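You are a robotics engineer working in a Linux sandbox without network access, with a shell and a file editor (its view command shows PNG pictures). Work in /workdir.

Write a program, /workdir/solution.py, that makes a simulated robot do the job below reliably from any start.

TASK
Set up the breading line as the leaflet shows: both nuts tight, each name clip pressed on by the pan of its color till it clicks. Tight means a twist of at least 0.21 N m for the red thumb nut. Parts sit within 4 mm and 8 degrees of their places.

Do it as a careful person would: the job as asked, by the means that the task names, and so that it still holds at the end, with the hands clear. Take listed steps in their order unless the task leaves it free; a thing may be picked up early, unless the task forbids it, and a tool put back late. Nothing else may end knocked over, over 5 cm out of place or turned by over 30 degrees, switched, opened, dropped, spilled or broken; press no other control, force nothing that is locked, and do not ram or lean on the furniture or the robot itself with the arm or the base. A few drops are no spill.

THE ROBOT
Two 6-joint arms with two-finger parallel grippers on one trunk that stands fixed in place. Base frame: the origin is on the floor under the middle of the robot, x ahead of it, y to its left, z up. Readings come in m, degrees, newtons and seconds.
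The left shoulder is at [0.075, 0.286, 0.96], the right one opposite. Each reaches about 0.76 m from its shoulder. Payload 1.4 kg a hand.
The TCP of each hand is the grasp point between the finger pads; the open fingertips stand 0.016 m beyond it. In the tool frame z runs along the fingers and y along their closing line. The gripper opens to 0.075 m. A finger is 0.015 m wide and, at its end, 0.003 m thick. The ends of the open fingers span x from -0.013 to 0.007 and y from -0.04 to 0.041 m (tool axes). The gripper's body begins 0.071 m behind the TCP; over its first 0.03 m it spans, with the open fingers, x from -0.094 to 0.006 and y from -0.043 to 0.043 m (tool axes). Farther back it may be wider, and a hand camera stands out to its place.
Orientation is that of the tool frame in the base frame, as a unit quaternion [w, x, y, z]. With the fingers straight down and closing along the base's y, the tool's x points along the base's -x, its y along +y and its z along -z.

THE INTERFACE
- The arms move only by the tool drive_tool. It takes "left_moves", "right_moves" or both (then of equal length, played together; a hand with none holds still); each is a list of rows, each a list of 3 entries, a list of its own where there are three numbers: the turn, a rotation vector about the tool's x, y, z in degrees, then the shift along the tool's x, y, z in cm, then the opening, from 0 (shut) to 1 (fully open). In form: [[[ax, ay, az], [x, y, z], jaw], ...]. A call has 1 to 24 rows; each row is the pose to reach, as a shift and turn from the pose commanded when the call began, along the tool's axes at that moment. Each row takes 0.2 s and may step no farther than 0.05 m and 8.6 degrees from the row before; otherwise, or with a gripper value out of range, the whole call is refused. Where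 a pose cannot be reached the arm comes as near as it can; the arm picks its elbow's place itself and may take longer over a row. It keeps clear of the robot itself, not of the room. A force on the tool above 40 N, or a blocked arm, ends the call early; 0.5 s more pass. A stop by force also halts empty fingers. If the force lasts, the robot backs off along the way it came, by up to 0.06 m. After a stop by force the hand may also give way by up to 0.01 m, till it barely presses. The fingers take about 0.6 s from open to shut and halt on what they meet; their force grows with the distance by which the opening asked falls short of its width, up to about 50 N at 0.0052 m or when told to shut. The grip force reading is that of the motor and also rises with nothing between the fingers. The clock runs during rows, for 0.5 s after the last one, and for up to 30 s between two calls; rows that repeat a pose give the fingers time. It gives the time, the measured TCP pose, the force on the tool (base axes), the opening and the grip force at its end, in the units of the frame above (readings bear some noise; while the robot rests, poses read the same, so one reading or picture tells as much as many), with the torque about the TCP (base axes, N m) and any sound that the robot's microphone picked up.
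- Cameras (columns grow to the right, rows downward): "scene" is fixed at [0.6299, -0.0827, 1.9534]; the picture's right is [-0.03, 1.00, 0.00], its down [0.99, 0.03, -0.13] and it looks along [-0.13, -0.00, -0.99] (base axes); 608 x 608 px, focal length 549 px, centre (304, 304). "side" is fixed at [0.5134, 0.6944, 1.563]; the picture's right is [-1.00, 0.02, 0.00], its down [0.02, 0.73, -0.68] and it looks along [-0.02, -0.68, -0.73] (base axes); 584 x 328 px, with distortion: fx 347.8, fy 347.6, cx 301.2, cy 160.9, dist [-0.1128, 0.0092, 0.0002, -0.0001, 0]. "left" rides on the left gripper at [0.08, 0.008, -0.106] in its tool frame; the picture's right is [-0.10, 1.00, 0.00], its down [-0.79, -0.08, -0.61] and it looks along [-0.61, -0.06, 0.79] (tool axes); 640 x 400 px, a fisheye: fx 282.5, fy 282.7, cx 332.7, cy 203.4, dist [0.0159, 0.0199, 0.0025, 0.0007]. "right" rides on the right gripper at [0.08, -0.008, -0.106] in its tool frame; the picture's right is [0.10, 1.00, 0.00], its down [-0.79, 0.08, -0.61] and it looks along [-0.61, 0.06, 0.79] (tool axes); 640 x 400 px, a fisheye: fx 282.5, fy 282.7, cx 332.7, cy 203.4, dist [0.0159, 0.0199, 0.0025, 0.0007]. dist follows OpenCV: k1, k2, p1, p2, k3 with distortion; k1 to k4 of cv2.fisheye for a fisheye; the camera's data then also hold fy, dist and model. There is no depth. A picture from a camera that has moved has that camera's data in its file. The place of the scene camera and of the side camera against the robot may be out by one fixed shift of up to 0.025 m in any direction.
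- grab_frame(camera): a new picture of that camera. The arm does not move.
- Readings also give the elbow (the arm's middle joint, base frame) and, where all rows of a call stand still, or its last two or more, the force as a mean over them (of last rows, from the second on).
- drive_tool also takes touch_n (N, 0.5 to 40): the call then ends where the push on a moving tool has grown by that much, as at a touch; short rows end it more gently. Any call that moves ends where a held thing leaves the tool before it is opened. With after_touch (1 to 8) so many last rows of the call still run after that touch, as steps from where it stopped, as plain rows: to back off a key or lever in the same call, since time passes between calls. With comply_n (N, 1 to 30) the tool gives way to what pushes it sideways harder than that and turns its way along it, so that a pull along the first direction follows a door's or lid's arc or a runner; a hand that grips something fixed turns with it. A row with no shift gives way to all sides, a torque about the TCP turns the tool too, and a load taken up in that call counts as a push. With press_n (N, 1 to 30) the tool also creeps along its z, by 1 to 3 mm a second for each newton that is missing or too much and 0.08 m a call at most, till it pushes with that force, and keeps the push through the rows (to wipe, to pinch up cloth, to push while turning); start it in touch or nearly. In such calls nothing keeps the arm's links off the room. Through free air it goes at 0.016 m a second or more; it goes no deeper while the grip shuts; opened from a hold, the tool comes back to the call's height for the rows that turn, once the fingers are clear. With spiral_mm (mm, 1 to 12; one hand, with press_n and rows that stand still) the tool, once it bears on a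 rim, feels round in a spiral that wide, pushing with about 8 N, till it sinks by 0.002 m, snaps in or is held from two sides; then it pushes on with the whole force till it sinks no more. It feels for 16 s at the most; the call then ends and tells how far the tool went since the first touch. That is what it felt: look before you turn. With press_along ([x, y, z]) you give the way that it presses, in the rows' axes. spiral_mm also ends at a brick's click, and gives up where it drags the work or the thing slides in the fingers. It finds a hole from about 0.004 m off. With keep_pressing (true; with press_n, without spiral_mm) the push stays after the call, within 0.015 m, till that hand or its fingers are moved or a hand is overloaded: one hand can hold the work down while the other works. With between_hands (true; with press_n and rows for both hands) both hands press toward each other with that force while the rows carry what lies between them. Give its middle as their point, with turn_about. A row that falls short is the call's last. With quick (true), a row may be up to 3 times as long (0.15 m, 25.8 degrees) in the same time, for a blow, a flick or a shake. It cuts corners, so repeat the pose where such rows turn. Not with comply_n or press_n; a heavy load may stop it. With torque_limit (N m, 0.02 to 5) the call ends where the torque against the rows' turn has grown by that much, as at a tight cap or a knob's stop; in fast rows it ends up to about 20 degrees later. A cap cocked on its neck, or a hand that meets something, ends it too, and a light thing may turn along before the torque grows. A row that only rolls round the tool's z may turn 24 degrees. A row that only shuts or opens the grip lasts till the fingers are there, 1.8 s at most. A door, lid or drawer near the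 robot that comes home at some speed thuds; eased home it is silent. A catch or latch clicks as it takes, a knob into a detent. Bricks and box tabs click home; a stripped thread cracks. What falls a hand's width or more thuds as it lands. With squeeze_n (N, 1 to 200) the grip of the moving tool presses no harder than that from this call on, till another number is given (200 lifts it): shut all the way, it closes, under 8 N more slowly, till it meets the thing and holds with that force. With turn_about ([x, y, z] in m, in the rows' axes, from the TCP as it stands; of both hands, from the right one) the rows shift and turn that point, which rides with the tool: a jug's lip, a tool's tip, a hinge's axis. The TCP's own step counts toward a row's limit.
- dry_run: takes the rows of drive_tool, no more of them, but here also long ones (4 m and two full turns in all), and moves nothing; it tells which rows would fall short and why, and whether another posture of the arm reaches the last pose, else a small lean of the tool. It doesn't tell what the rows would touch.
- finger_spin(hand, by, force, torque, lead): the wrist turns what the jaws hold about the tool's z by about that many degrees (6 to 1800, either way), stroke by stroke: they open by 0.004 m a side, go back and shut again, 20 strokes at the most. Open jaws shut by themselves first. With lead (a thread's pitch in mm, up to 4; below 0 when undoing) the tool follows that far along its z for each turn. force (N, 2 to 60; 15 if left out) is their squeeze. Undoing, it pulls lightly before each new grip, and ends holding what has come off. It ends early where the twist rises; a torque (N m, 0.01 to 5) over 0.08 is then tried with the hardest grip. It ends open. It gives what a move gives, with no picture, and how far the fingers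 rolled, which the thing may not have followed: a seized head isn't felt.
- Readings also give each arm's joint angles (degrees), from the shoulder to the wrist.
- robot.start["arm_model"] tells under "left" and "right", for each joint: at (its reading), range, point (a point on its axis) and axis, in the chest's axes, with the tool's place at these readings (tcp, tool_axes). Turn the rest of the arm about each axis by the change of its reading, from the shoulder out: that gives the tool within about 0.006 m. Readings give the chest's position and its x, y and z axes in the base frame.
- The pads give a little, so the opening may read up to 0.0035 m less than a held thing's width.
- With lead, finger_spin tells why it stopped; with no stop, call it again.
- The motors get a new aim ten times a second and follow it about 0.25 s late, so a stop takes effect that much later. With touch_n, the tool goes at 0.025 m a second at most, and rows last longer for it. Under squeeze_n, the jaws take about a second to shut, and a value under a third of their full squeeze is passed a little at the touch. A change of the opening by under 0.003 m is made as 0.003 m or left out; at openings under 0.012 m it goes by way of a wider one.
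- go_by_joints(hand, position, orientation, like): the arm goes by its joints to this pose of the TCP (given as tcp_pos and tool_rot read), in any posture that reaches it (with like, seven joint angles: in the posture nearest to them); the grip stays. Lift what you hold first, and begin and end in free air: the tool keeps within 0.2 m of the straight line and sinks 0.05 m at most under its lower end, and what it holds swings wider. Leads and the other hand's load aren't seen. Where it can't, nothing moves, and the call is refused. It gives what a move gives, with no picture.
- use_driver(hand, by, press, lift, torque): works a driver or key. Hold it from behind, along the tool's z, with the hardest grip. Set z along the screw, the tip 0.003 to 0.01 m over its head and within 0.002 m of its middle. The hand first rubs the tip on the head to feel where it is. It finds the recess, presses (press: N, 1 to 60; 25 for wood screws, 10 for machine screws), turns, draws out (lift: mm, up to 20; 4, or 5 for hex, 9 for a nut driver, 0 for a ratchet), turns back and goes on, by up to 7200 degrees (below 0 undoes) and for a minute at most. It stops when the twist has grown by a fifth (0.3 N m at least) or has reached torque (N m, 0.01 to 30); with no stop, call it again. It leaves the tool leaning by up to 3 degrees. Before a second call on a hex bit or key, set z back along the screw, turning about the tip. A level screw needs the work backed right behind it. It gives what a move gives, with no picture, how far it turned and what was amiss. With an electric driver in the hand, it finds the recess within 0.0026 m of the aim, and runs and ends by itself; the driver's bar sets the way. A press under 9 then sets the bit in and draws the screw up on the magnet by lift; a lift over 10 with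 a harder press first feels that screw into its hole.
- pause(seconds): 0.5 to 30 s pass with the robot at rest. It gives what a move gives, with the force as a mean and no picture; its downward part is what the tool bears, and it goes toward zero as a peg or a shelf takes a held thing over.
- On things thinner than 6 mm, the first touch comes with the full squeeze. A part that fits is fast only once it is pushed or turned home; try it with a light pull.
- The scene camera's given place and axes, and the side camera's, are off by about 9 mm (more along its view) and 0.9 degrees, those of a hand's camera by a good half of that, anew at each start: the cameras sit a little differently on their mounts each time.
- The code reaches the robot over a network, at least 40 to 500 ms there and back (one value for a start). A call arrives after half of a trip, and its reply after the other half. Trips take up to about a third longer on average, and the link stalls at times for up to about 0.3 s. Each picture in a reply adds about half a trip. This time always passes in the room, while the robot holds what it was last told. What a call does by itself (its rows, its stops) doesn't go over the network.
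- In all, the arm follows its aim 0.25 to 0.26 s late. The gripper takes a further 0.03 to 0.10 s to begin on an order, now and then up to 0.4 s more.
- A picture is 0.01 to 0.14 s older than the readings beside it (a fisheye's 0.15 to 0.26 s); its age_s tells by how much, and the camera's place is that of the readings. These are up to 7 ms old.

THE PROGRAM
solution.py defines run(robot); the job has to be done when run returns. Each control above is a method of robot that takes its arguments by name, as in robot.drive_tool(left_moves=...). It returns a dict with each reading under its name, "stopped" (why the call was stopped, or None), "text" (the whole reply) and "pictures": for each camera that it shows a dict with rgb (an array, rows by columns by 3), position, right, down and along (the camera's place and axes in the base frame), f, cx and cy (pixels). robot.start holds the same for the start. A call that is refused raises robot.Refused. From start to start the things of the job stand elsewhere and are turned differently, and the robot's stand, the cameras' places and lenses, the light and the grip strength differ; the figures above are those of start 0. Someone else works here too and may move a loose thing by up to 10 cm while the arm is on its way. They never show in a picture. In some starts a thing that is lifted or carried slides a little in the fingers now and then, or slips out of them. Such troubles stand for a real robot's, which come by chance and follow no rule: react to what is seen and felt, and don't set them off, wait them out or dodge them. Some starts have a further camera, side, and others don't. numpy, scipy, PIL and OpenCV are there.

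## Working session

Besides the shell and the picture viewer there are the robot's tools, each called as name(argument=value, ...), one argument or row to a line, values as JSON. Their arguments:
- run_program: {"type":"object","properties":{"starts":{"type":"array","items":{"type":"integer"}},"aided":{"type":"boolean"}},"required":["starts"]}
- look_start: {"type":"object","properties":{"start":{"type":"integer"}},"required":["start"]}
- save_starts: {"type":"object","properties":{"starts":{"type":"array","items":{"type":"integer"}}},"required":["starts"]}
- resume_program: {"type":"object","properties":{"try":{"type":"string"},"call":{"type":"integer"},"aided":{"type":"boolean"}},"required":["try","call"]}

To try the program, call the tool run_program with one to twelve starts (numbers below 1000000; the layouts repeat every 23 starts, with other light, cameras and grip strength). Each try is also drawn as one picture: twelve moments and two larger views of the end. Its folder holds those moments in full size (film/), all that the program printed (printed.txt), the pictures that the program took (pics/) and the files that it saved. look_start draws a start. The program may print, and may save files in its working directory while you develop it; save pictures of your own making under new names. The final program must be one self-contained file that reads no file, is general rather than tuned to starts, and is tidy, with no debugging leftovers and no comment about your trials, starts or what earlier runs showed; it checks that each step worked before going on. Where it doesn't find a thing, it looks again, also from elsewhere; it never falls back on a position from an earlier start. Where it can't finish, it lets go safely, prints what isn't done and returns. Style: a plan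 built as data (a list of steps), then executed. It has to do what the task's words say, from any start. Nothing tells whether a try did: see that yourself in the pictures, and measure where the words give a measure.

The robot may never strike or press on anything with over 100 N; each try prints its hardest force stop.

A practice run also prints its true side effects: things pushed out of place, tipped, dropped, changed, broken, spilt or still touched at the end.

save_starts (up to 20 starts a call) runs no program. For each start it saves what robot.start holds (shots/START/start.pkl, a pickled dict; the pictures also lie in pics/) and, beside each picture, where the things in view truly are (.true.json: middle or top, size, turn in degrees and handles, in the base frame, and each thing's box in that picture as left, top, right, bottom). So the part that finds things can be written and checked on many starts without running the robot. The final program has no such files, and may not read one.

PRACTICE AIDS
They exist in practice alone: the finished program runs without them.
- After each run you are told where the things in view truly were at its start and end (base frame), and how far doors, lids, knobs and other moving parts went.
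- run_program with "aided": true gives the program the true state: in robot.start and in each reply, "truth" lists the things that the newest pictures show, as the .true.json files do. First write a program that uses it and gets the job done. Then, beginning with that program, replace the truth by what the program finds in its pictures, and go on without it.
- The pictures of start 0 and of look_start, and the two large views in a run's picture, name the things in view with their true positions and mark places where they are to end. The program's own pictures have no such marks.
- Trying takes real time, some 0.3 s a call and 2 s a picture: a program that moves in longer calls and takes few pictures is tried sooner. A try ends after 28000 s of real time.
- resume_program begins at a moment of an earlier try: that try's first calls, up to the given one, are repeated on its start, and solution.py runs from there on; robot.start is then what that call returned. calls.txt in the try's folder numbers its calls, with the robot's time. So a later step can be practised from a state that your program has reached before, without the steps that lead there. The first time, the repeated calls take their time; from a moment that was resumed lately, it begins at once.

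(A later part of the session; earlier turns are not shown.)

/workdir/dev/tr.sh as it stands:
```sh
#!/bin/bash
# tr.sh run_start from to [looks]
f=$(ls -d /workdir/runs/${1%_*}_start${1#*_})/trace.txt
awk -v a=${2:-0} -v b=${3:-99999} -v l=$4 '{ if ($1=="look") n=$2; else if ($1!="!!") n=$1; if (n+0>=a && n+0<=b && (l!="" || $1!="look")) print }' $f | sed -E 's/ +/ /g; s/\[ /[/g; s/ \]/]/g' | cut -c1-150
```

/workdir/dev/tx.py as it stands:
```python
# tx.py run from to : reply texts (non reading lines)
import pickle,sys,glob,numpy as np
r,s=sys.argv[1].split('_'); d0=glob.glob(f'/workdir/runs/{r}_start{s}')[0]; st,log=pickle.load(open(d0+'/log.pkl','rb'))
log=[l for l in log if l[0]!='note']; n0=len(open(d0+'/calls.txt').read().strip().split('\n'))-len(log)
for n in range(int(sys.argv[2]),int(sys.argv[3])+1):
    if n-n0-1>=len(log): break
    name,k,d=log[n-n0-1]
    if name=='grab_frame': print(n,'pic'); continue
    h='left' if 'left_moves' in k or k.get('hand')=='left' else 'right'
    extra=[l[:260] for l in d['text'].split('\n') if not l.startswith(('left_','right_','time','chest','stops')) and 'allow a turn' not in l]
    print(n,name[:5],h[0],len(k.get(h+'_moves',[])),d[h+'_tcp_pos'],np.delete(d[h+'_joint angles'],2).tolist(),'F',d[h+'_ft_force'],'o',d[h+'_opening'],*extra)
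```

```bash
cd /workdir && export OMP_NUM_THREADS=1 OPENBLAS_NUM_THREADS=1; python dev/tx.py 041_95 731 787 | cut -c1-170; dev/tr.sh 041_95 985 1100 | cut -c1-110
```

```text
731 drive l 24 [0.5757, 0.2124, 0.9498] [10.0, 30.6, 78.5, 31.9, 91.6, 1.6] F [-7.4, 1.1, -1.5] o 0.0369
732 drive l 11 [0.5509, 0.0159, 0.9134] [30.6, 38.6, 76.6, 20.9, 92.0, 1.2] F [-2.6, 1.6, -2.1] o 0.0369
733 pic
734 drive l 10 [0.558, 0.0147, 0.9041] [30.4, 39.9, 77.0, 18.0, 91.9, 0.2] F [0.1, -0.5, 0.1] o 0.0369
735 drive l 7 [0.5546, 0.0154, 0.8995] [30.4, 39.9, 77.7, 18.0, 91.5, 0.1] F [-0.5, -0.6, 0.5] o 0.0369
736 drive l 7 [0.5556, 0.0151, 0.9002] [30.4, 39.9, 77.7, 17.8, 91.6, 0.1] F [1.9, -1.1, 0.4] o 0.0369
737 pic
738 drive l 24 [0.563, 0.0177, 0.8459] [30.1, 44.5, 83.5, 6.0, 92.7, 0.2] F [-2.4, 2.4, 4.6] o 0.0369
739 drive l 10 [0.563, 0.018, 0.8454] [29.9, 44.5, 83.6, 6.0, 92.2, 0.2] F [-3.8, 3.3, 4.1] o 0.0369
740 drive l 10 [0.5629, 0.0178, 0.8446] [29.6, 44.6, 83.5, 6.0, 91.2, 0.2] F [-6.4, 4.1, 6.5] o 0.0369
741 drive l 10 [0.5629, 0.0176, 0.8441] [29.6, 44.8, 83.3, 6.2, 91.2, 0.2] F [-6.4, 4.8, 7.5] o 0.0369
742 drive l 10 [0.5629, 0.017, 0.8438] [29.7, 45.0, 82.9, 6.7, 91.2, 0.2] F [-4.1, 5.5, 9.1] o 0.0366
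743 drive l 10 [0.5631, 0.0166, 0.8439] [29.7, 45.3, 82.0, 7.8, 91.2, 0.1] F [-4.6, 5.0, 8.4] o 0.0366
744 drive l 10 [0.5642, 0.0159, 0.8428] [29.8, 44.7, 84.7, 3.7, 91.3, 0.0] F [-3.5, 4.9, 7.1] o 0.0366
745 drive l 10 [0.5638, 0.0155, 0.8416] [29.8, 44.9, 84.6, 3.7, 91.5, 0.8] F [-5.6, 7.6, 6.1] o 0.0366
746 drive l 10 [0.5638, 0.0156, 0.8416] [29.8, 44.9, 84.3, 4.0, 91.5, 0.7] F [-4.8, 6.9, 5.6] o 0.0366
747 pic
748 drive l 11 [0.5639, 0.0146, 0.8412] [29.9, 45.0, 84.3, 4.1, 91.5, 0.7] F [-4.2, 8.1, 8.0] o 0.0366
749 drive l 10 [0.564, 0.0146, 0.8412] [29.9, 45.1, 84.0, 4.5, 91.6, 0.7] F [-2.2, 7.4, 7.6] o 0.0363
750 drive l 10 [0.5639, 0.0147, 0.8412] [29.9, 45.2, 83.7, 4.9, 91.5, 0.7] F [-4.9, 8.8, 5.9] o 0.0363
751 drive l 10 [0.564, 0.0147, 0.8411] [29.9, 45.3, 83.3, 5.3, 91.5, 0.7] F [-6.1, 9.0, 7.3] o 0.0363
752 drive l 10 [0.564, 0.0147, 0.841] [29.9, 45.4, 83.2, 5.5, 91.4, 0.7] F [-5.3, 9.3, 7.6] o 0.0363
753 drive l 10 [0.5657, 0.0151, 0.8419] [30.0, 44.8, 84.9, 2.7, 91.8, -0.9] F [-1.8, 7.0, 6.0] o 0.0366
754 drive l 11 [0.5656, 0.0153, 0.8416] [30.1, 45.0, 84.5, 3.4, 92.2, -0.3] F [-1.3, 6.3, 6.5] o 0.0366
755 drive l 11 [0.5655, 0.0151, 0.8416] [30.1, 45.1, 84.2, 3.8, 92.3, -0.1] F [-2.4, 6.7, 6.5] o 0.0363
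756 drive l 11 [0.5656, 0.0151, 0.8415] [30.0, 45.3, 83.6, 4.4, 92.2, 0.0] F [-3.2, 6.5, 6.8] o 0.0363
757 drive l 4 [0.5678, 0.0176, 0.8441] [29.8, 45.1, 83.6, 4.4, 92.5, -0.1] F [0.3, 1.4, 0.9] o 0.0369
758 drive l 2 [0.5694, 0.0208, 0.8443] [29.4, 45.0, 83.6, 4.4, 92.4, 0.1] F [-1.9, 2.3, 0.1] o 0.0446
759 drive l 13 [0.5692, 0.0227, 0.9039] [29.3, 40.2, 77.6, 15.4, 92.6, 0.1] F [-2.1, 1.0, -0.9] o 0.045
760 drive l 24 [0.3486, 0.5595, 1.0193] [-41.5, 12.6, 82.4, 60.1, 90.7, -1.2] F [4.2, 2.8, 3.9] o 0.045
761 drive l 12 [0.1319, 0.5695, 1.0639] [-74.9, -0.1, 84.6, 80.2, 90.1, -0.9] F [0.7, -0.5, -2.1] o 0.045
762 pic
763 drive l 24 [0.5791, 0.2122, 0.9511] [11.0, 28.5, 83.3, 25.5, 95.6, 4.2] F [-4.2, -0.2, -0.9] o 0.0369
764 drive l 11 [0.5533, 0.012, 0.9231] [31.8, 35.4, 82.8, 12.3, 96.8, 5.3] F [0.6, 0.3, 1.6] o 0.0369
765 pic
766 drive l 12 [0.5542, 0.0141, 0.9027] [31.7, 37.0, 84.7, 9.4, 97.3, 5.3] F [-0.5, 0.3, 0.1] o 0.0369
767 pic
768 drive l 24 [0.5544, 0.0148, 0.8313] [31.7, 43.6, 91.3, -4.1, 97.3, 5.2] F [-1.2, 0.3, 0.2] o 0.0369
769 pic
770 drive l 2 [0.5547, 0.0152, 0.8315] [31.7, 43.6, 91.3, -4.1, 97.4, 5.1] F [0.7, 0.2, -0.3] o 0.0267
771 drive l 24 [0.5609, 0.0228, 0.8278] [20.5, 58.9, 58.3, 38.0, 47.1, -61.9] F [-11.0, 1.3, 1.2] o 0.0267
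772 drive l 5 [0.5628, 0.0228, 0.8276] [20.2, 62.1, 51.5, 44.6, 46.1, -65.7] F [-9.7, 1.8, 1.2] o 0.0267
773 drive l 4 [0.5628, 0.0219, 0.8289] [20.3, 62.2, 51.2, 44.8, 45.9, -66.4] F [-3.2, -0.2, -0.5] o 0.0366
774 drive l 24 [0.5556, 0.0167, 0.8304] [30.6, 43.5, 91.7, -4.7, 92.9, 0.4] F [-3.4, 3.2, 1.3] o 0.0366
775 drive l 6 [0.5552, 0.0159, 0.831] [31.6, 43.6, 91.2, -4.0, 97.5, 5.2] F [-1.5, 0.6, -0.7] o 0.0366
776 drive l 2 [0.5551, 0.0148, 0.8315] [31.6, 43.6, 91.2, -4.1, 97.1, 5.2] F [1.8, -0.4, -0.1] o 0.027
777 drive l 24 [0.5607, 0.0235, 0.828] [20.6, 59.1, 57.5, 38.7, 48.0, -60.3] F [-8.9, -0.1, 2.0] o 0.027
778 drive l 5 [0.5632, 0.0229, 0.8278] [20.3, 62.5, 50.6, 45.3, 46.8, -65.1] F [-11.9, 0.7, 1.7] o 0.027
779 drive l 4 [0.5627, 0.0211, 0.8289] [20.4, 62.5, 50.4, 45.4, 46.2, -65.7] F [-2.4, 0.6, -1.1] o 0.0369
780 drive l 24 [0.556, 0.0171, 0.8303] [30.5, 43.5, 91.6, -4.6, 93.1, 0.9] F [-5.0, 4.5, 0.9] o 0.0369
781 drive l 6 [0.5557, 0.015, 0.8313] [31.7, 43.8, 90.8, -3.7, 97.5, 5.1] F [0.8, -0.1, -0.3] o 0.0369
782 drive l 2 [0.5557, 0.0144, 0.8313] [31.6, 43.8, 90.8, -3.8, 97.1, 5.1] F [-0.2, 0.5, 0.4] o 0.0264
783 drive l 24 [0.5613, 0.0177, 0.8282] [20.9, 59.1, 57.9, 37.3, 47.3, -60.5] F [-8.4, -0.7, 0.2] o 0.0267
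784 drive l 5 [0.5629, 0.018, 0.8281] [20.6, 62.4, 51.0, 44.1, 46.1, -64.9] F [-7.8, -1.1, 1.6] o 0.027
785 drive l 4 [0.5636, 0.018, 0.8288] [20.6, 62.3, 51.1, 44.1, 46.0, -65.7] F [2.2, -0.8, 0.1] o 0.0369
786 drive l 8 [0.5619, 0.0187, 0.8467] [20.6, 61.2, 49.1, 47.5, 46.0, -65.6] F [-1.3, 0.6, 0.1] o 0.0369
787 pic
 985 2403s stroke right T 0.1 o27.0 TRUE(111 97 z65 yaw-86 tilt0)
 990 2418s stroke right T 0.1 o27.0 TRUE(111 97 z65 yaw-140 tilt0)
 995 2434s stroke right T 0.06 o27.0 TRUE(111 97 z65 yaw166 tilt0)
1000 2449s stroke right T 0.1 o26.7 TRUE(111 97 z65 yaw112 tilt0)
1005 2464s stroke right T 0.11 o26.7 TRUE(111 98 z64 yaw58 tilt0)
1010 2479s stroke right T 0.12 o26.7 TRUE(111 98 z64 yaw3 tilt0)
!! Trouble in 'tighten the thumb nuts': the fingers did not close on the nut 2
1014 2489s recover 
1020 2504s recover -> 0.87 0.86 0.87 0.78 0.76 0.84 0.82 0.70 0.80 0.85 0.80
1020 2504s screw_down nut 2
1033 2544s stroke right T 0.38 o27.0 TRUE(111 98 z64 yaw-60 tilt0)
1039 2562s stroke right T 0.49 o26.4 TRUE(111 98 z64 yaw-77 tilt0)
1045 2580s stroke right T 0.67 o27.0 TRUE(111 98 z64 yaw-90 tilt0)
!! Trouble in 'tighten the thumb nuts': the fingers did not close on the nut 2
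1049 2590s recover 
1055 2604s recover -> 0.87 0.86 0.87 0.78 0.76 0.84 0.82 0.70 0.80 0.85 0.80
1055 2604s screw_down nut 2
1067 2642s stroke right T 0.77 o27.0 TRUE(111 98 z64 yaw-92 tilt0)
1070 2646s screw_down -> nut 2 (109.5 97.7 z64.4 yaw-0.0 tilt0.1) 0.75/55 TRUE(111 98 z64 yaw-92 tilt0)
1070 2646s move white pan left p10 h7 t0 cost 0.6 seat
1083 2678s pick -> open 8.4 off [0.6 -0. 0.6 -0.1 4. 0.] 0.84/255
1087 2688s close_in -> white pan (-105.2 2.3 z65.9 yaw-179.4 tilt0.4) 0.83/254 TRUE(-106 1 z64 yaw0 tilt1)
1090 2695s let_go white pan (-104.5 0.2 z22.4 yaw179.6 tilt0.3) 0.85/234 TRUE(-105 -1 z21 yaw0 tilt1)
1094 2700s let_go -> white pan (-104.3 0.5 z11.0 yaw-179.9 tilt0.3) 0.83/259 TRUE(-104 0 z11 yaw0 tilt0)
1094 2700s move orange pan left p28 h10 t0 cost 3.1 seat
```

```bash
cd /workdir && cat src/e_gripper.py src/g_parts.py; sed -n 1,98p src/b_shapes.py
```

```text
# ---------------------------------------------------------------- the gripper's own shape (tool axes)

FULL_OPENING = 0.075
FINGERTIP = 0.016
FINGER_FRONT = 6.8
# Cuts through a finger in mm: z, x of its back edge, y of its inner and its outer face from the pad.
FINGER_CUTS = np.array([[16, -5.6, -0.3, 2.8], [-10, -30, 1.1, 7.2], [-30, -46.2, 2.1, 15.6],
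                        [-50, -85, 3.1, 24], [-66, -94, 3.1, 25]])
PALM = [(-94, 7), (-44, 44), (-101, -60)]
WRIST_BOX = [(-76, -12), (-32, 32), (-200, -101)]
CAMERA = [(68, 92), (-20, 20), (-118, -94)], [(0, 80), (-12, 12), (-125, -100)]


def finger_point(x, y, z, side, opening):
    return x, side * (y + opening / 2 / MM), z


def finger_edges(opening):
    """The edges of both fingers that the hand's own camera sees."""
    outer = [(6.4, y, z) for z, _, _, y in FINGER_CUTS[:4]]
    inner = [(7, 3.1, -50), (6, -0.3, 16)] + [(x, y, z) for z, x, y, _ in FINGER_CUTS[:3]]
    end = [(6.7, 0.4, 16), (6.7, 2.2, 16)]
    return Shape(lines=[[finger_point(*point, side, opening) for point in line]
                        for side in (-1, 1) for line in (outer, inner, end)], spacing=1.5)


def gripper_pieces(opening):
    """The corners of convex pieces that make up the fingers and the palm."""
    pieces = [[finger_point(x, y, z, side, opening)
               for z, back, *faces in pair for x in (FINGER_FRONT, back) for y in faces]
              for side in (-1, 1) for pair in zip(FINGER_CUTS, FINGER_CUTS[1:])]
    return np.array(pieces + [list(itertools.product(*box)) for box in (PALM, WRIST_BOX)]) * MM


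def fill(corners, count):
    """A grid of points through a piece with eight corners."""
    share = np.linspace([1, 0], [0, 1], count)
    return np.einsum("ai,bj,ck,ijkx->abcx", share, share, share, corners.reshape(2, 2, 2, 3)).reshape(-1, 3)


def mask_gripper(view, mount, opening):
    """Marks what the hand's own gripper covers in its camera's picture."""
    covered = np.zeros_like(view.usable)
    for corners in gripper_pieces(opening):
        pixels = view.project(apply(inverse(mount), fill(corners, 4)))
        cv2.fillConvexPoly(covered, cv2.convexHull(pixels.round().astype(np.int32)), 1)
    view.usable &= 1 - cv2.dilate(covered, np.ones((7, 7), np.uint8))


# ---------------------------------------------------------------- the parts (mm, from the middle of the foot)

DECK, FLOOR = 58, 5
WINDOWS = (-105, 0, 105)
STUD_X, STUD_Y, STUD_TOP = 110, 98, 76
RIB_Y, RIB_TOP = -98, 63.5
CUP_HOLE = (187.5, 30)


def frame_shape():
    deck = (DECK - 2.6, DECK)
    cuts = [-165] + [x + side * 45.6 for x in WINDOWS for side in (-1, 1)] + [220]
    boxes = [(-165, 220, -115, -73.5, *deck), (-165, 220, 73.5, 118, *deck), (-165, 220, -115, 118, 2.3, FLOOR)]
    boxes += [(x0, x1, -74, 74, *deck) for x0, x1 in zip(cuts[::2], cuts[1::2])]
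    boxes += [(x, x + 2.7, -115, 118, 3, DECK - 1) for x in (-165, 217.3)]
    boxes += [(x - 15, x + 15, RIB_Y - 3.75, RIB_Y + 3.75, DECK - 1, RIB_TOP) for x in WINDOWS]
    studs = [(x, STUD_Y, 3.7, DECK, STUD_TOP) for x in (-STUD_X, STUD_X)]
    return Shape(boxes, studs, [ring(*CUP_HOLE, DECK, 21)], spacing=4)


def guard_shape():
    holes = [ring(x, 0, 5, 4.8, 12) for x in (-STUD_X, STUD_X)]
    return Shape([(-140, 140, -15.5, 19.5, 0, 5), (-85, 85, 4.3, 8.3, 1, 75)], lines=holes, spacing=3)


def pan_shape():
    rims = [[(x * 50.5, y * 78, z) for x, y in ((-1, -1), (1, -1), (1, 1), (-1, 1), (-1, -1))] for z in (48, 50)]
    blocks = [(-38.5, 38.5, -66, 66, 0, 2)]
    for side in (-1, 1):
        for inner, outer, z in ((0, 8, (48, 50)), (-1, 1, (25, 48)), (-5, -3.5, (0, 25))):
            blocks += [(*sorted((side * (42.5 + inner), side * (42.5 + outer))), -70 - outer, 70 + outer, *z),
                       (-42.5 - outer, 42.5 + outer, *sorted((side * (70 + inner), side * (70 + outer))), *z)]
    return Shape(lines=rims + rounded(42.5, 70, 50, 8) + rounded(39.2, 66.6, 0, 8), blocks=blocks, spacing=3)


def grid_shape(bars, half):
    boxes = [(x - half, x + half, -60, 60, 9, 12) for x in np.linspace(half - 33.3, 33.3 - half, bars)]
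    for side in (-1, 1):
        boxes += [(-33, 33, side * 52 - 2, side * 52 + 2, 4, 9), (-2, 2, *sorted((side * 36, side * 57.5)), 9, 42)]
    return Shape(boxes, spacing=3)


def bridge_shape():
    return Shape([(-16.5, 16.5, -60, 60, 10.5, 13.5), (-16.5, -14, -60, 60, 0, 12.5),
                  (14, 16.5, -60, 60, 0, 12.5), (-2, 2, -20, 20, 12.5, 30)])


def leaflet_shape():
    sheet = [[(x * 210, y * 134, y * 265) for x, y in ((-1, 0), (1, 0), (1, 1), (-1, 1), (-1, 0))]]
    return Shape(lines=sheet, blocks=[(-210, 210, 27 * k + 27, 195, 0, 53 * k + 53) for k in range(5)], spacing=6)


PINCH = pose((0, 0, -0.009))
PITCHES = (-25, -12, 0, 10, 20, 28, 35, 41, 46, 50, 54, 59, 65, 72)
# Fingers that shut askew on a part turn it their way; that takes one which is out of square reach.
TWISTS = (0, -15, 15, -30, 30)


def hand_pose(point, heading, pitch):
    """The tool's pose when its fingertips pinch at a point, close level and lean toward a heading."""
    return pose(point, rot_z(heading) @ rot_y(-pitch) @ FINGERS_DOWN) @ PINCH


class Kind:
    """What alike parts share.
    face: the rectangle (x0, x1, y0, y1) and the height that show from above.
    period: the turn in degrees that leaves the part the same, 0 for a round one.
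    holds: where the fingers may pinch it (x, y, z), the heading along its faces there, its width, a cost.
    wobble: by how many degrees it may sit askew between the pads."""

    def __init__(self, shape, face, period, holds, squeeze=200, wobble=1.5):
        self.shape, self.period, self.squeeze, self.wobble = shape, period, squeeze, wobble
        self.outline, self.face_height = np.reshape(face[:4], (2, 2)) * MM, face[4] * MM
        self.footprint = np.array(list(itertools.product(*np.linspace(*self.outline.T, 13).T, [0])))
        self.turns = np.array([pose(rotation=rot_z(angle)) for angle in range(0, 360, period or 15)])
        ways = [([hand_pose(np.multiply(point, MM), heading + flip + twist, pitch) for twist in TWISTS],
                 width * MM, cost + (pitch / 40) ** 2 + max(0, pitch - 50) / 4)
                for *point, heading, width, cost in holds for flip in (0, 180) for pitch in PITCHES]
        self.approaches, self.widths, self.costs = map(np.array, zip(*ways))
        self.grasps, self.pitches = self.approaches[:, 0], np.resize(PITCHES, len(ways))
        turned = (self.turns[:, None] @ self.grasps).reshape(len(self.turns), -1, 16)
        self.twins = np.array([length(rows[:, None] - turned[0]).argmin(1) for rows in turned])

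    def turned_round(self, at):
        """The pose at which the part has the same outline, but faces the other way."""
        middle = pose((*self.outline.mean(1), 0))
        return at @ middle @ pose(rotation=rot_z(180)) @ inverse(middle)

    def alike(self, at, other):
        """Whether the part's outline is much the same at two poses."""
        askew = abs(wrap(yaw_of(at) - yaw_of(other), 180)) if self.period else 0
        return length(gap(at, other)[:3]) < 0.008 and askew < 6

    def kinship(self, grasp):
        """From 0 to 1, how much each grasp is like this one."""
        apart = self.grasps - self.grasps[grasp]
        return np.exp(-(length(apart[:, :3, 3]) / 0.04) ** 2 - (apart[:, :3, :3] ** 2).sum((1, 2)))

    def any_turn(self, costs):
        """Costs by grasp, where each of the turns that leave the part the same will do."""
        return costs[..., self.twins].min(-2)


FRAME = Kind(frame_shape(), (-165, 220, -115, 120, DECK), 360,
             [(x, y, DECK - 2, 90, 14, abs(x - 27) / 50) for x in (-52.5, 52.5) for y in (-52, -35, 35, 52)]
             + [(x, y, DECK - 2, 0, width, 0.5) for x in (-80, -20, 22, 80, 128) for y, width in ((-94.25, 41.5), (95.75, 44.5))])
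GUARD = Kind(guard_shape(), (-140, 140, -15.5, 19.5, 5), 360,
             [(x, 6.25, 62, 0, 3.5, abs(x) / 60) for x in range(-60, 61, 20)], wobble=0.7)
NUT = Kind(Shape(posts=[(0, 0, 13.8, 4.7, 16), (0, 0, 9.4, 0, 4.7)], lines=[ring(0, 0, 16, 4.4, 12)]), (-14, 14, -14, 14, 14), 0,
           [(0, 0, 11.5, heading, 28, 0) for heading in range(0, 180, 15)])
PAN = Kind(pan_shape(), (-50.5, 50.5, -78, 78, 50), 180,
           [(x, y, 48, 90, 8, abs(y) / 50) for x in (-46.5, 46.5) for y in (-48, -24, 0, 24, 48)]
           + [(x, y, 48, 0, 8, 0.8 + abs(x) / 50) for x in (-22, 0, 22) for y in (-74, 74)], wobble=3)
TABS = [(0, y, 34, heading, width, cost) for y in (-46, 46) for heading, width, cost in ((90, 4, 0), (0, 21.5, 1))]
SIFTER = Kind(grid_shape(9, 2.5), (-33, 33, -60, 60, 12), 180, TABS)
DRAINER = Kind(grid_shape(5, 1.7), (-33, 33, -60, 60, 12), 180, TABS)
BRIDGE = Kind(bridge_shape(), (-16.5, 16.5, -60, 60, 12), 180, [(0, 0, 25, 90, 4, 0), (0, 0, 25, 0, 40, 1.5)])
CLIP = Kind(Shape([(-26, 26, -10, 10, 0, 14)]), (-26, 26, -10, 10, 12), 180,
            [(0, 0, 11.5, 0, 20, 0), (0, 0, 11.5, 90, 52, 4)])
CUP = Kind(Shape(posts=[(0, 0, 19.5, 0, 85)], lines=[ring(0, 0, 85, 17.5)], spacing=3), (-20, 20, -20, 20, 85), 0,
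           [(0, 0, 70, heading, 39, 0) for heading in range(0, 180, 15)], 25)
LEAFLET = leaflet_shape()

# Colours against the table's, as logarithms: brightness, red over green, green over blue.
STEEL, WHITE, YELLOW, ORANGE = (0.55, 0, 0), (0.7, 0.02, 0.04), (0.3, 0.18, 0.9), (0.3, 0.5, 0.4)
RED, GREEN, BLUE, PURPLE = (0.05, 0.72, 0.08), (0.14, -0.4, 0.35), (-0.13, -0.33, -0.37), (-0.07, 0.2, -0.3)

PARTS = [("frame", FRAME, STEEL), ("white pan", PAN, WHITE), ("yellow pan", PAN, YELLOW),
         ("orange pan", PAN, ORANGE), ("guard", GUARD, STEEL), ("sifting grid", SIFTER, BLUE),
         ("draining grid", DRAINER, PURPLE), ("bridge 1", BRIDGE, GREEN), ("bridge 2", BRIDGE, GREEN),
         ("nut 1", NUT, RED), ("nut 2", NUT, RED), ("egg clip", CLIP, YELLOW), ("crumbs clip", CLIP, ORANGE),
         ("starch clip", CLIP, WHITE), ("cup", CUP, STEEL)]


# ---------------------------------------------------------------- shapes of the parts

def ring(x, y, z, radius, count=32):
    angle = np.linspace(0, 2 * np.pi, count + 1)
    return np.c_[x + radius * np.cos(angle), y + radius * np.sin(angle), np.full(count + 1, z)]


def rounded(half_x, half_y, z, radius):
    """The four straight sides of a rectangle with rounded corners."""
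    sides = [[(s * half_x, radius - half_y, z), (s * half_x, half_y - radius, z)] for s in (-1, 1)]
    return sides + [[(radius - half_x, s * half_y, z), (half_x - radius, s * half_y, z)] for s in (-1, 1)]


class Shape:
    """A rigid thing, given in mm: boxes (x0, x1, y0, y1, z0, z1) whose edges show, upright posts
    (x, y, radius, z0, z1), further lines, and blocks that only hide what lies behind them."""

    def __init__(self, boxes=(), posts=(), lines=(), blocks=(), spacing=2.0):
        self.posts = np.reshape(posts, (-1, 5)) * MM
        solids = np.reshape(list(boxes) + list(blocks), (-1, 3, 2)) * MM
        self.low, self.high = solids[:, :, 0], solids[:, :, 1]
        self.spacing = spacing * MM
        edges = [self._box_edges(box) for box in solids[:len(boxes)]]
        rims = [ring(x, y, z, radius) for x, y, radius, *ends in posts for z in ends]
        for line in list(lines) + rims:
            line = np.array(line) * MM
            edges += [self._samples(a, b) for a, b in zip(line, line[1:])]
        self.points = np.vstack([points for points, _ in edges])
        self.steps = np.vstack([steps for _, steps in edges])
        self.bounds = np.array([self.points.min(0), self.points.max(0)])

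    def _samples(self, start, end):
        count = max(1, round(float(length(end - start)) / self.spacing))
        step = (end - start) / count
        return start + np.outer(np.arange(count) + 0.5, step), np.tile(step, (count, 1))

    def _box_edges(self, box):
        """Samples of a box's edges, without those that lie flush with or inside other boxes."""
        points, steps = [], []
        for axis, side_a, side_b in itertools.product(range(3), (0, 1), (0, 1)):
            a, b = (axis + 1) % 3, (axis + 2) % 3
            ends = np.zeros((2, 3))
            ends[:, axis], ends[:, a], ends[:, b] = box[axis], box[a, side_a], box[b, side_b]
            along, step = self._samples(*ends)
            filled = sum(self.distance(along + 1e-4 * (i * np.eye(3)[a] + j * np.eye(3)[b])) < 0
                         for i in (-1, 1) for j in (-1, 1))
            points.append(along[filled == 1])
            steps.append(step[filled == 1])
        return np.vstack(points), np.vstack(steps)

    def distance(self, points):
        """The distance of points from the solid, below zero inside it."""
        points = points[:, None]
        beyond = np.maximum(self.low - points, points - self.high)
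        x, y, radius, bottom, top = self.posts.T
        radial = np.hypot(points[..., 0] - x, points[..., 1] - y) - radius
        axial = np.maximum(bottom - points[..., 2], points[..., 2] - top)
        parts = [length(np.maximum(b, 0)) + np.minimum(b.max(-1), 0)
                 for b in (beyond, np.stack([radial, axial], -1))]
        return np.hstack(parts).min(1)

    def edges(self, eye):
        """Edge samples and their steps, with the outlines of the posts as seen from eye."""
        points, steps = [self.points], [self.steps]
        for x, y, radius, bottom, top in self.posts:
            toward = eye[:2] - (x, y)
            spread = np.arccos(min(1.0, radius / length(toward)))
            for angle in np.arctan2(toward[1], toward[0]) + np.array([-spread, spread]):
                foot = np.array([x + radius * np.cos(angle), y + radius * np.sin(angle), bottom])
                along, step = self._samples(foot, foot + EZ * (top - bottom))
                points.append(along)
                steps.append(step)
        return np.vstack(points), np.vstack(steps)

    def hides(self, eye, points, margin=-0.2 * MM):
        """Whether the solid, grown by margin, lies between eye and each of the points."""
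        rays = points - eye
        rays[np.abs(rays) < 1e-9] = 1e-9
        hidden = np.zeros(len(points), bool)
        near = np.flatnonzero(crosses(eye, rays, self.bounds[:1] - 0.01, self.bounds[1:] + 0.01)[:, 0])
        rays = rays[near]
        hit = crosses(eye, rays, self.low - margin, self.high + margin).any(1)
        for x, y, radius, bottom, top in self.posts:
            spans = np.clip((np.array([[bottom - margin], [top + margin]]) - eye[2]) / rays[:, 2], 0, 1)
            first, last = spans.min(0), spans.max(0)
            offset = eye[:2] - (x, y)
            closest = np.clip(-(rays[:, :2] @ offset) / (rays[:, :2] ** 2).sum(1), first, last)
            hit |= (last > first) & (length(offset + closest[:, None] * rays[:, :2]) < radius + margin)
        hidden[near] = hit
        return hidden


def crosses(eye, rays, low, high):
    """For each ray from eye and each box, whether the ray enters the box before its own end."""
    a, b = (low - eye) / rays[:, None], (high - eye) / rays[:, None]
    return np.maximum(np.minimum(a, b).max(-1), 0) < np.minimum(np.maximum(a, b).min(-1), 1)
```

```bash
cd /workdir && export OMP_NUM_THREADS=1 OPENBLAS_NUM_THREADS=1; cat dev/fv.py; python dev/fv.py 2 0.55 - 041_95:737 041_95:747 041_95:767 041_95:769; dev/tr.sh 041_95 730 770 l; python dev/tx.py 041_95 1006 1015 | cut -c1-170;  python dev/tx.py 041_95 1040 1049 | cut -c1-170
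```

```text
# fv.py ncols scale [crop x0,y0,x1,y1|-] run:n run:n ...
import sys,glob,cv2,numpy as np
nc,sc,crop=int(sys.argv[1]),float(sys.argv[2]),sys.argv[3]; ims=[]
for a in sys.argv[4:]:
    if ':' in a: run,a=a.split(':'); r,s=run.split('_') if '_' in run else (run,'')
    d=glob.glob(f'/workdir/runs/{r}_start{s or "*"}')[0]; a=max(n for n in (int(f[-8:-4]) for f in glob.glob(d+'/fit/*.jpg')) if n<=int(a)); im=cv2.imread(f'{d}/fit/{a:04d}.jpg')
    if crop!='-': x0,y0,x1,y1=map(int,crop.split(',')); im=im[y0:y1,x0:x1]
    im=cv2.resize(im,None,fx=sc,fy=sc,interpolation=cv2.INTER_AREA); cv2.putText(im,f'{s}:{a}',(4,16),0,.55,(0,255,255),2); ims.append(im)
while len(ims)%nc: ims.append(ims[0]*0)
cv2.imwrite('/workdir/v/a.png',np.vstack([np.hstack(ims[i:i+nc]) for i in range(0,len(ims),nc)]))
 730 1666s recover -> 0.87 0.86 0.87 0.78 0.76 0.84 0.82 0.70 0.80 0.86 0.80
 730 1666s screw_down nut 1
 look 733 [-0.3 -0.2 -0.3 -0. 0. -0.1] frame 0.51/338 nut 1 0.72/49
 look 737 [-0.3 -0.3 -0.6 -0.1 -0. -0.2] frame 0.54/355 nut 1 0.70/52
 look 747 [1.7 0.7 1.2 0.1 -0.3 0.5] frame 0.59/429 nut 1 0.69/56
!! Trouble in 'tighten the thumb nuts': the fingers do not get round the nut 1
 756 1743s recover 
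 762 1758s recover -> 0.87 0.86 0.87 0.78 0.77 0.84 0.82 0.70 0.80 0.86 0.80
 762 1758s screw_down nut 1
 look 765 [-0.6 -0.5 -0.3 -0. 0.1 -0.2] frame 0.55/253 nut 1 0.68/51
 look 767 [-0.6 -0.8 -0.4 -0. 0.1 -0.3] frame 0.61/351 nut 1 0.66/53
 look 769 [0. 0.1 -0.1 0.1 0.2 -0.3] frame 0.59/426 nut 1 0.69/56
1006 drive r 4 [0.5525, -0.2024, 0.8264] [6.6, 39.3, 91.6, 18.3, 68.4, -30.8] F [1.5, 0.0, -1.3] o 0.0366
1007 drive r 24 [0.5587, -0.2053, 0.8257] [3.1, 61.0, 49.5, 69.7, 52.1, -93.7] F [-9.8, 0.7, -0.4] o 0.0366
1008 drive r 1 [0.5593, -0.2034, 0.8266] [3.3, 61.0, 49.4, 69.6, 52.1, -93.6] F [5.5, 0.1, 0.0] o 0.0366
1009 drive r 2 [0.5583, -0.2035, 0.8252] [3.3, 60.9, 49.8, 69.5, 52.1, -93.7] F [-2.7, 0.3, -0.2] o 0.0267
1010 drive r 24 [0.553, -0.2018, 0.8259] [6.8, 39.3, 91.8, 18.0, 68.7, -31.0] F [7.3, -0.9, -0.8] o 0.0267
1011 drive r 4 [0.5528, -0.2015, 0.8259] [6.8, 39.3, 91.8, 17.9, 68.6, -31.0] F [2.0, -0.1, 0.6] o 0.0369
1012 drive r 24 [0.56, -0.2059, 0.8247] [3.0, 60.9, 50.0, 68.9, 52.0, -93.5] F [-1.3, 0.7, 0.8] o 0.0369
1013 drive r 1 [0.5598, -0.2043, 0.8253] [3.2, 60.9, 50.0, 68.9, 52.0, -93.5] F [1.2, 0.3, -0.9] o 0.0369
1014 drive r 2 [0.5594, -0.2039, 0.8232] [3.2, 60.8, 50.5, 68.4, 52.0, -93.2] F [8.0, -1.2, 1.1] o 0.0347
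1015 drive r 4 [0.5593, -0.2035, 0.823] [3.3, 60.8, 50.5, 68.3, 52.0, -93.0] F [7.7, -0.5, 0.5] o 0.0347
1040 drive r 4 [0.5516, -0.2006, 0.8251] [7.5, 35.1, 102.9, 2.2, 73.2, -19.6] F [0.2, -0.2, -0.6] o 0.0366
1041 drive r 24 [0.5541, -0.206, 0.8248] [1.3, 59.8, 53.8, 67.4, 46.2, -94.4] F [-9.2, 1.4, 0.4] o 0.0366
1042 drive r 5 [0.5612, -0.2043, 0.8258] [1.4, 62.6, 48.3, 70.8, 46.2, -96.5] F [3.1, -0.3, 0.1] o 0.0366
1043 drive r 2 [0.5583, -0.2042, 0.8257] [1.4, 62.6, 48.4, 71.3, 46.3, -96.5] F [-1.9, -0.7, -0.3] o 0.027
1044 drive r 24 [0.5528, -0.202, 0.8258] [6.3, 35.9, 101.2, 4.6, 68.3, -26.7] F [5.4, -1.7, -1.2] o 0.0267
1045 drive r 5 [0.5515, -0.2019, 0.8258] [7.3, 35.1, 102.7, 2.8, 72.6, -21.3] F [6.7, -2.0, -1.0] o 0.027
1046 drive r 4 [0.5515, -0.2024, 0.8249] [7.4, 35.1, 102.7, 2.8, 73.0, -20.6] F [-1.2, 0.0, -0.9] o 0.0369
1047 drive r 24 [0.5543, -0.2056, 0.8252] [1.2, 60.0, 53.4, 67.7, 46.2, -94.3] F [-9.8, 1.3, 0.4] o 0.0369
1048 drive r 5 [0.5602, -0.2046, 0.8251] [1.4, 62.7, 48.3, 70.9, 46.1, -96.3] F [6.2, -0.1, 0.4] o 0.0369
1049 drive r 2 [0.5601, -0.204, 0.8239] [1.4, 62.7, 48.6, 70.4, 46.2, -95.6] F [8.8, -2.1, 1.2] o 0.0341
```

View /workdir/v/a.png

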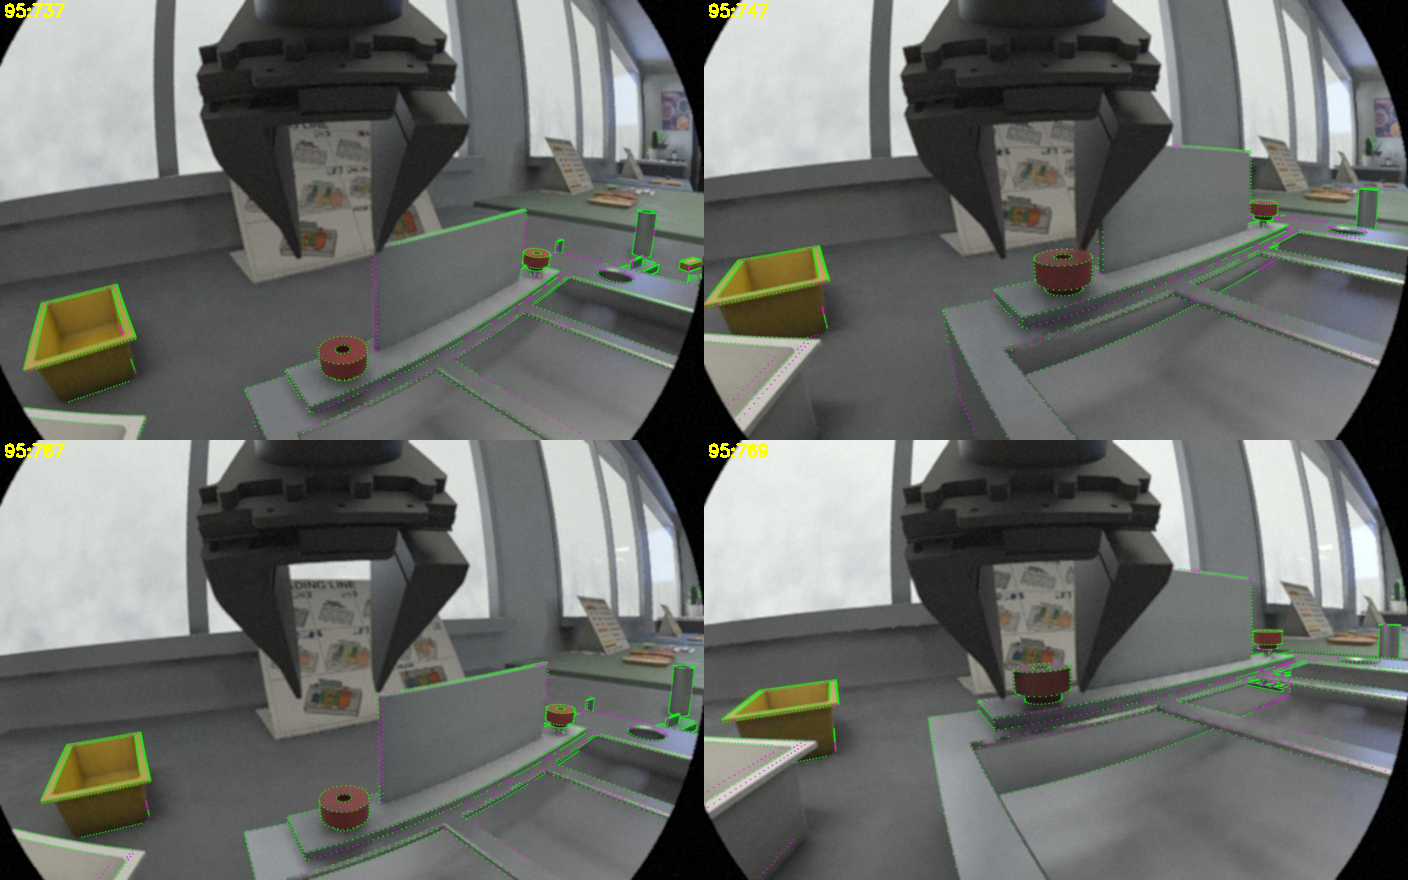

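```bash
cd /workdir && cat src/a_geo.py src/c_kin.py src/h_find.py src/j_terrain.py
```

```text
"""Sets up the breading line as its leaflet shows, with two soft arms and their cameras."""
import collections
import copy
import functools
import itertools

import cv2
import numpy as np
from numpy.linalg import inv as inverse
from scipy.linalg import block_diag
from scipy.spatial.transform import Rotation

MM = 0.001
DEG = np.pi / 180
TABLE = 0.74
EX, EY, EZ = np.eye(3)


# ---------------------------------------------------------------- geometry

def turn(vector):
    """The rotation matrix of a rotation vector in radians."""
    return cv2.Rodrigues(np.asarray(vector, float))[0]


def turn_vector(matrix):
    return Rotation.from_matrix(matrix).as_rotvec()


def rot_x(degrees):
    return turn(EX * degrees * DEG)


def rot_y(degrees):
    return turn(EY * degrees * DEG)


def rot_z(degrees):
    return turn(EZ * degrees * DEG)


def pose(position=(0, 0, 0), rotation=np.eye(3)):
    matrix = np.eye(4)
    matrix[:3, :3], matrix[:3, 3] = rotation, position
    return matrix


def flat_pose(x, y, yaw, z=TABLE):
    return pose((x, y, z), rot_z(yaw))


def apply(matrix, points):
    return np.asarray(points, float) @ matrix[:3, :3].T + matrix[:3, 3]


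def nudge(matrix, step):
    """The pose shifted by step[:3] and turned about its own origin by step[3:], in outer axes."""
    return pose(matrix[:3, 3] + step[:3], turn(step[3:]) @ matrix[:3, :3])


def raised(matrix, height):
    return pose(matrix[:3, 3] + EZ * height, matrix[:3, :3])


def gap(target, start):
    """The step that nudges start onto target."""
    return np.r_[target[:3, 3] - start[:3, 3], turn_vector(target[:3, :3] @ start[:3, :3].T)]


def yaw_of(matrix):
    return np.arctan2(matrix[1, 0], matrix[0, 0]) / DEG


def tilt_of(matrix):
    return np.arccos(np.clip(matrix[2, 2], -1, 1)) / DEG


def wrap(degrees, period=360):
    return (degrees + period / 2) % period - period / 2


def length(vector):
    return np.linalg.norm(vector, axis=-1)


def unit(vector):
    return vector / (length(vector)[..., None] + 1e-12)


# ---------------------------------------------------------------- kinematics of one arm

SIDE = {"left": 1.0, "right": -1.0}
FOOT = np.array([0.06, 0.3, 0.96])
UPPER_ARM, FOREARM, WRIST = 0.264, np.array([-0.06, 0, 0.245]), 0.074
HAND = np.array([0.044, 0, 0.1663])
JOINT_RANGE = np.array([[-148, 173], [-88, 118], [2, 175], [-88, 88], [2, 178], [-118, 118]], float)
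FINGERS_DOWN = np.diag([-1.0, 1.0, -1.0])


def joint_frames(hand, joints):
    """The tool's pose at these joint angles, with a point on each joint's axis and that axis."""
    side = SIDE[hand]
    links = [(FOOT * (1, side, 1), -side * EZ), (0.02 * EX, EY), (UPPER_ARM * EZ, EY),
             (FOREARM, EY), (WRIST * EZ, -side * EX), (0 * EZ, -side * EZ)]
    point, rotation, points, axes = np.zeros(3), np.eye(3), [], []
    for (offset, axis), angle in zip(links, np.asarray(joints) - (0, 0, 0, 0, 90, 0)):
        point = point + rotation @ offset
        points.append(point)
        axes.append(rotation @ axis)
        rotation = rotation @ turn(axis * angle * DEG)
    return pose(point + rotation @ HAND, rotation), np.array(points), np.array(axes)


def forward(hand, joints):
    return joint_frames(hand, joints)[0]


def tool_jacobian(hand, joints):
    """The tool's shift and turn for one degree of each joint."""
    tool, points, axes = joint_frames(hand, joints)
    return np.hstack([np.cross(axes, tool[:3, 3] - points), axes]).T * DEG


def backward(hand, tool):
    """The joint angles for tool poses (one or many), and how much of the arm's length is to spare."""
    side, rotation = SIDE[hand], tool[..., :3, :3]
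    x, y, z = np.moveaxis(tool[..., :3, 3] - rotation @ HAND - FOOT * (1, side, 1), -1, 0)
    swing = np.arctan2(y, x)
    cos, sin = np.cos(swing)[..., None], np.sin(swing)[..., None]
    ahead = cos * rotation[..., 0, :] + sin * rotation[..., 1, :]
    across = cos * rotation[..., 1, :] - sin * rotation[..., 0, :]
    pitch = np.arctan2(ahead[..., 2], rotation[..., 2, 2]) % (2 * np.pi)
    out, up = np.hypot(x, y) - 0.02 - WRIST * np.sin(pitch), z - WRIST * np.cos(pitch)
    span, forearm = np.hypot(out, up), length(FOREARM)
    bend = np.arccos(np.clip((span ** 2 - UPPER_ARM ** 2 - forearm ** 2) / (2 * UPPER_ARM * forearm), -1, 1))
    shoulder = np.arctan2(out, up) - np.arctan2(forearm * np.sin(bend), UPPER_ARM + forearm * np.cos(bend))
    elbow = bend + np.arctan2(-FOREARM[0], FOREARM[2])
    joints = [-side * swing, shoulder, elbow, pitch - shoulder - elbow,
              np.pi / 2 + side * np.arcsin(np.clip(across[..., 2], -1, 1)),
              -side * np.arctan2(across[..., 0], across[..., 1])]
    return np.stack(joints, -1) / DEG, UPPER_ARM + forearm - span


# ---------------------------------------------------------------- finding parts anywhere on the table

CELL = 0.003
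GROUND = np.stack(np.meshgrid(np.arange(0.17, 0.95, CELL), np.arange(-0.8, 0.8, CELL), indexing="ij"), -1)


def outside(kind, points):
    """How far points, given in a part's own x and y, lie outside its outline."""
    if kind.period == 0:
        return length(points) - kind.outline[0, 1]
    return np.maximum(kind.outline[:, 0] - points, points - kind.outline[:, 1]).max(-1)


def likeness(tints, colour):
    """From 0 to 1, how well tints agree with a colour."""
    brightness, chroma, wanted = tints[..., 0], tints[..., 1:], np.array(colour[1:])
    if length(wanted) < 0.1:
        return np.clip(brightness / (0.6 * colour[0]) - 0.3, 0, 1) * np.exp(-(length(chroma - wanted) / 0.16) ** 2)
    along = chroma @ unit(wanted)
    across = length(chroma - along[..., None] * unit(wanted))
    return np.clip(1.6 * along / length(wanted) - 0.2, 0, 1) * np.exp(-(across / (0.3 * along.clip(0.2))) ** 2)


class Chart:
    """A picture redrawn as seen from above, to search for parts by their colour and outline."""

    def __init__(self, view, camera):
        self.view, self.camera = view, camera
        colours, shown = self.layer(TABLE)
        middle = shown & (np.abs(GROUND[..., 0] - 0.58) < 0.2) & (np.abs(GROUND[..., 1]) < 0.6)
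        self.table = np.median(colours[middle], 0)

    def layer(self, height):
        return self.view.from_above(self.camera, np.dstack([GROUND, np.full(GROUND.shape[:2], height)]))

    def tints(self, height):
        colours, shown = self.layer(height)
        red, green, blue = np.moveaxis(np.log((colours.clip(0) + 4) / (self.table + 4)), -1, 0)
        return np.dstack([(red + green + blue) / 3, red - green, green - blue]) * shown[..., None]

    def covered(self, shape, at, height):
        """Which cells of the layer at this height a part covers in the picture."""
        eye, points = self.camera[:3, 3], apply(at, shape.points)
        spots = eye[:2] + (points[:, :2] - eye[:2]) * ((eye[2] - height) / (eye[2] - points[:, 2:]))
        cells = ((spots - GROUND[0, 0]) / CELL).round().astype(np.int32)[:, ::-1]
        return cv2.fillConvexPoly(np.zeros(GROUND.shape[:2], np.uint8), cv2.convexHull(cells), 1) > 0

    def candidates(self, kind, colour, floor, others, count=4):
        """Likely poses of a part that stands at this height, the best first, each with its score."""
        height = floor + kind.face_height
        tints = self.tints(height)
        free = ~np.any([self.covered(*other, height) for other in others] + [tints[..., 0] == 0], 0)
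        inner = (likeness(tints, colour) * free).astype(np.float32)
        strange = (1 - np.exp(-(length(tints * (0.3, 1, 1)) / 0.15) ** 2)) * free
        outer = np.maximum(inner, 0.5 * strange).astype(np.float32)
        bands = [(inner, -1, 0, 1), (outer, 0.003, 0.014, -1)]
        if kind is CUP:
            glint = (tints[..., 0] * free).astype(np.float32)
            bands = [(glint, -0.004, 0.001, 2), (glint, -0.012, -0.005, -1), (glint, 0.003, 0.008, -1),
                     (strange.astype(np.float32), -1, 0.02, -1)]
        half = int(length(np.abs(kind.outline).max(1)) / CELL) + 8
        cells = np.stack(np.mgrid[-half:half + 1, -half:half + 1], -1) * CELL
        yaws = np.arange(0, max(kind.period, 1), 6 if half > 45 else 12)
        scores = np.zeros((len(yaws), *inner.shape), np.float32)
        for score, yaw in zip(scores, yaws):
            beyond = outside(kind, cells @ rot_z(yaw)[:2, :2])
            for image, low, high, weight in bands:
                band = ((beyond > low) & (beyond <= high)).astype(np.float32)
                score += cv2.filter2D(image, -1, band * (weight / band.sum()), borderType=cv2.BORDER_CONSTANT)
        best, found = scores.max(0), []
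        for _ in range(count):
            cell = np.unravel_index(best.argmax(), best.shape)
            found.append((flat_pose(*GROUND[cell], yaws[scores[:, cell[0], cell[1]].argmax()], floor), best[cell]))
            best[length(GROUND - GROUND[cell]) < 0.03] = -9
        return found

    def find(self, kind, colour, others, floor=TABLE, camera_doubt=np.zeros(6)):
        """The best fit of a part among its candidates: its pose, a mark of up to 1, and the camera's pose."""
        results, found = [], self.candidates(kind, colour, floor, others)
        for at, score in found:
            if score < found[0][1] - 0.3:
                break
            for start in [at, kind.turned_round(at)][:1 + (kind.period == 360)]:
                body = Body("part", kind.shape, start, spread(5, 0.3, 0.2, 5 * (kind.period > 0)))
                fit = Fit(self.view, self.camera, np.diag(camera_doubt ** 2), [body]).solve(search=True)
                results.append((body.pose, 0.7 * body.agreement + 0.3 * score, fit.camera))
        return max(results, key=lambda result: result[1])

    def find_leaflet(self, frame):
        """The leaflet, which stands somewhere behind the frame, by its outline."""
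        x, y = apply(frame, (*FRAME.outline.mean(1), 0))[:2]
        starts = itertools.product((0.19, 0.25), (-0.12, 0, 0.12), (-102, -90, -78))
        sheets = [Body("leaflet", LEAFLET, flat_pose(x + ahead, y + aside, yaw), spread(25, 1, 0.7, 4))
                  for ahead, aside, yaw in starts]
        return max(sheets, key=lambda sheet: Fit(self.view, self.camera, np.zeros((6, 6)), [sheet]).solve(True).score)


# ---------------------------------------------------------------- keeping the hand clear

MARGINS = (1, 2, 3, 5, 7, 10, 14, 20)
TERRAIN_ORIGIN, TERRAIN_SIZE = np.array([-0.1, -0.95]), (1200, 1900)


def cells_of(points):
    cells = ((points[..., :2] - TERRAIN_ORIGIN) / MM + 0.5).astype(np.int32)
    return cells.clip(0, np.subtract(TERRAIN_SIZE, 1))


def paint(image, points, value):
    """Fills the convex hull of points on a map with cells of 1 mm."""
    return cv2.fillConvexPoly(image, cv2.convexHull(cells_of(points)[:, ::-1].astype(np.int32)), value)


def placed(poses, points):
    """The points at each of the poses."""
    return points @ np.swapaxes(poses[..., :3, :3], -1, -2) + poses[..., None, :3, 3]


class Terrain:
    """The height of what stands on the table, grown sideways by each of the margins."""

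    def __init__(self, things):
        tops = []
        for shape, at in things:
            solids = [list(itertools.product(*box)) for box in np.stack([shape.low, shape.high], -1)]
            solids += [np.vstack([ring(x, y, z, radius) for z in ends]) for x, y, radius, *ends in shape.posts]
            tops += [apply(at, corners) for corners in solids]
        heights = np.full(TERRAIN_SIZE, TABLE, np.float32)
        for corners in sorted(tops, key=lambda corners: corners[:, 2].max()):
            paint(heights, corners, float(corners[:, 2].max()))
        self.layers = []
        for step in np.diff((0, *MARGINS)):
            heights = cv2.dilate(heights, cv2.getStructuringElement(cv2.MORPH_ELLIPSE, (2 * step + 1,) * 2))
            self.layers.append(heights)
        self.layers = np.array(self.layers)

    def headroom(self, poses, cloud, extra=0):
        """For each pose, how high a cloud stays over the terrain, with its margins so many levels wider."""
        points, levels = placed(poses, cloud[0]), cloud[1]
        cells = cells_of(points)
        ground = self.layers[np.minimum(levels + extra, len(MARGINS) - 1), cells[..., 0], cells[..., 1]]
        return (points[..., 2] - ground - levels * MM).min(-1)


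SIGHT_LINE = np.linspace((0.018, 0, -0.017), (0.068, 0, -0.089), 25), np.zeros(25, int)


@functools.cache
def hand_cloud(opening_mm):
    """Points on the gripper and its camera, with the level of margin that each needs."""
    pieces = [*gripper_pieces(opening_mm * MM), *(np.array(list(itertools.product(*box))) * MM for box in CAMERA)]
    points = np.vstack([fill(corners, count) for corners, count in zip(pieces, (6, 4, 4, 3) * 2 + (7, 4, 3, 4))])
    points = points[np.unique((points / 0.003).round(), axis=0, return_index=True)[1]]
    return points, np.digitize(-points[:, 2], np.array([0, 15, 35, 55]) * MM)
```

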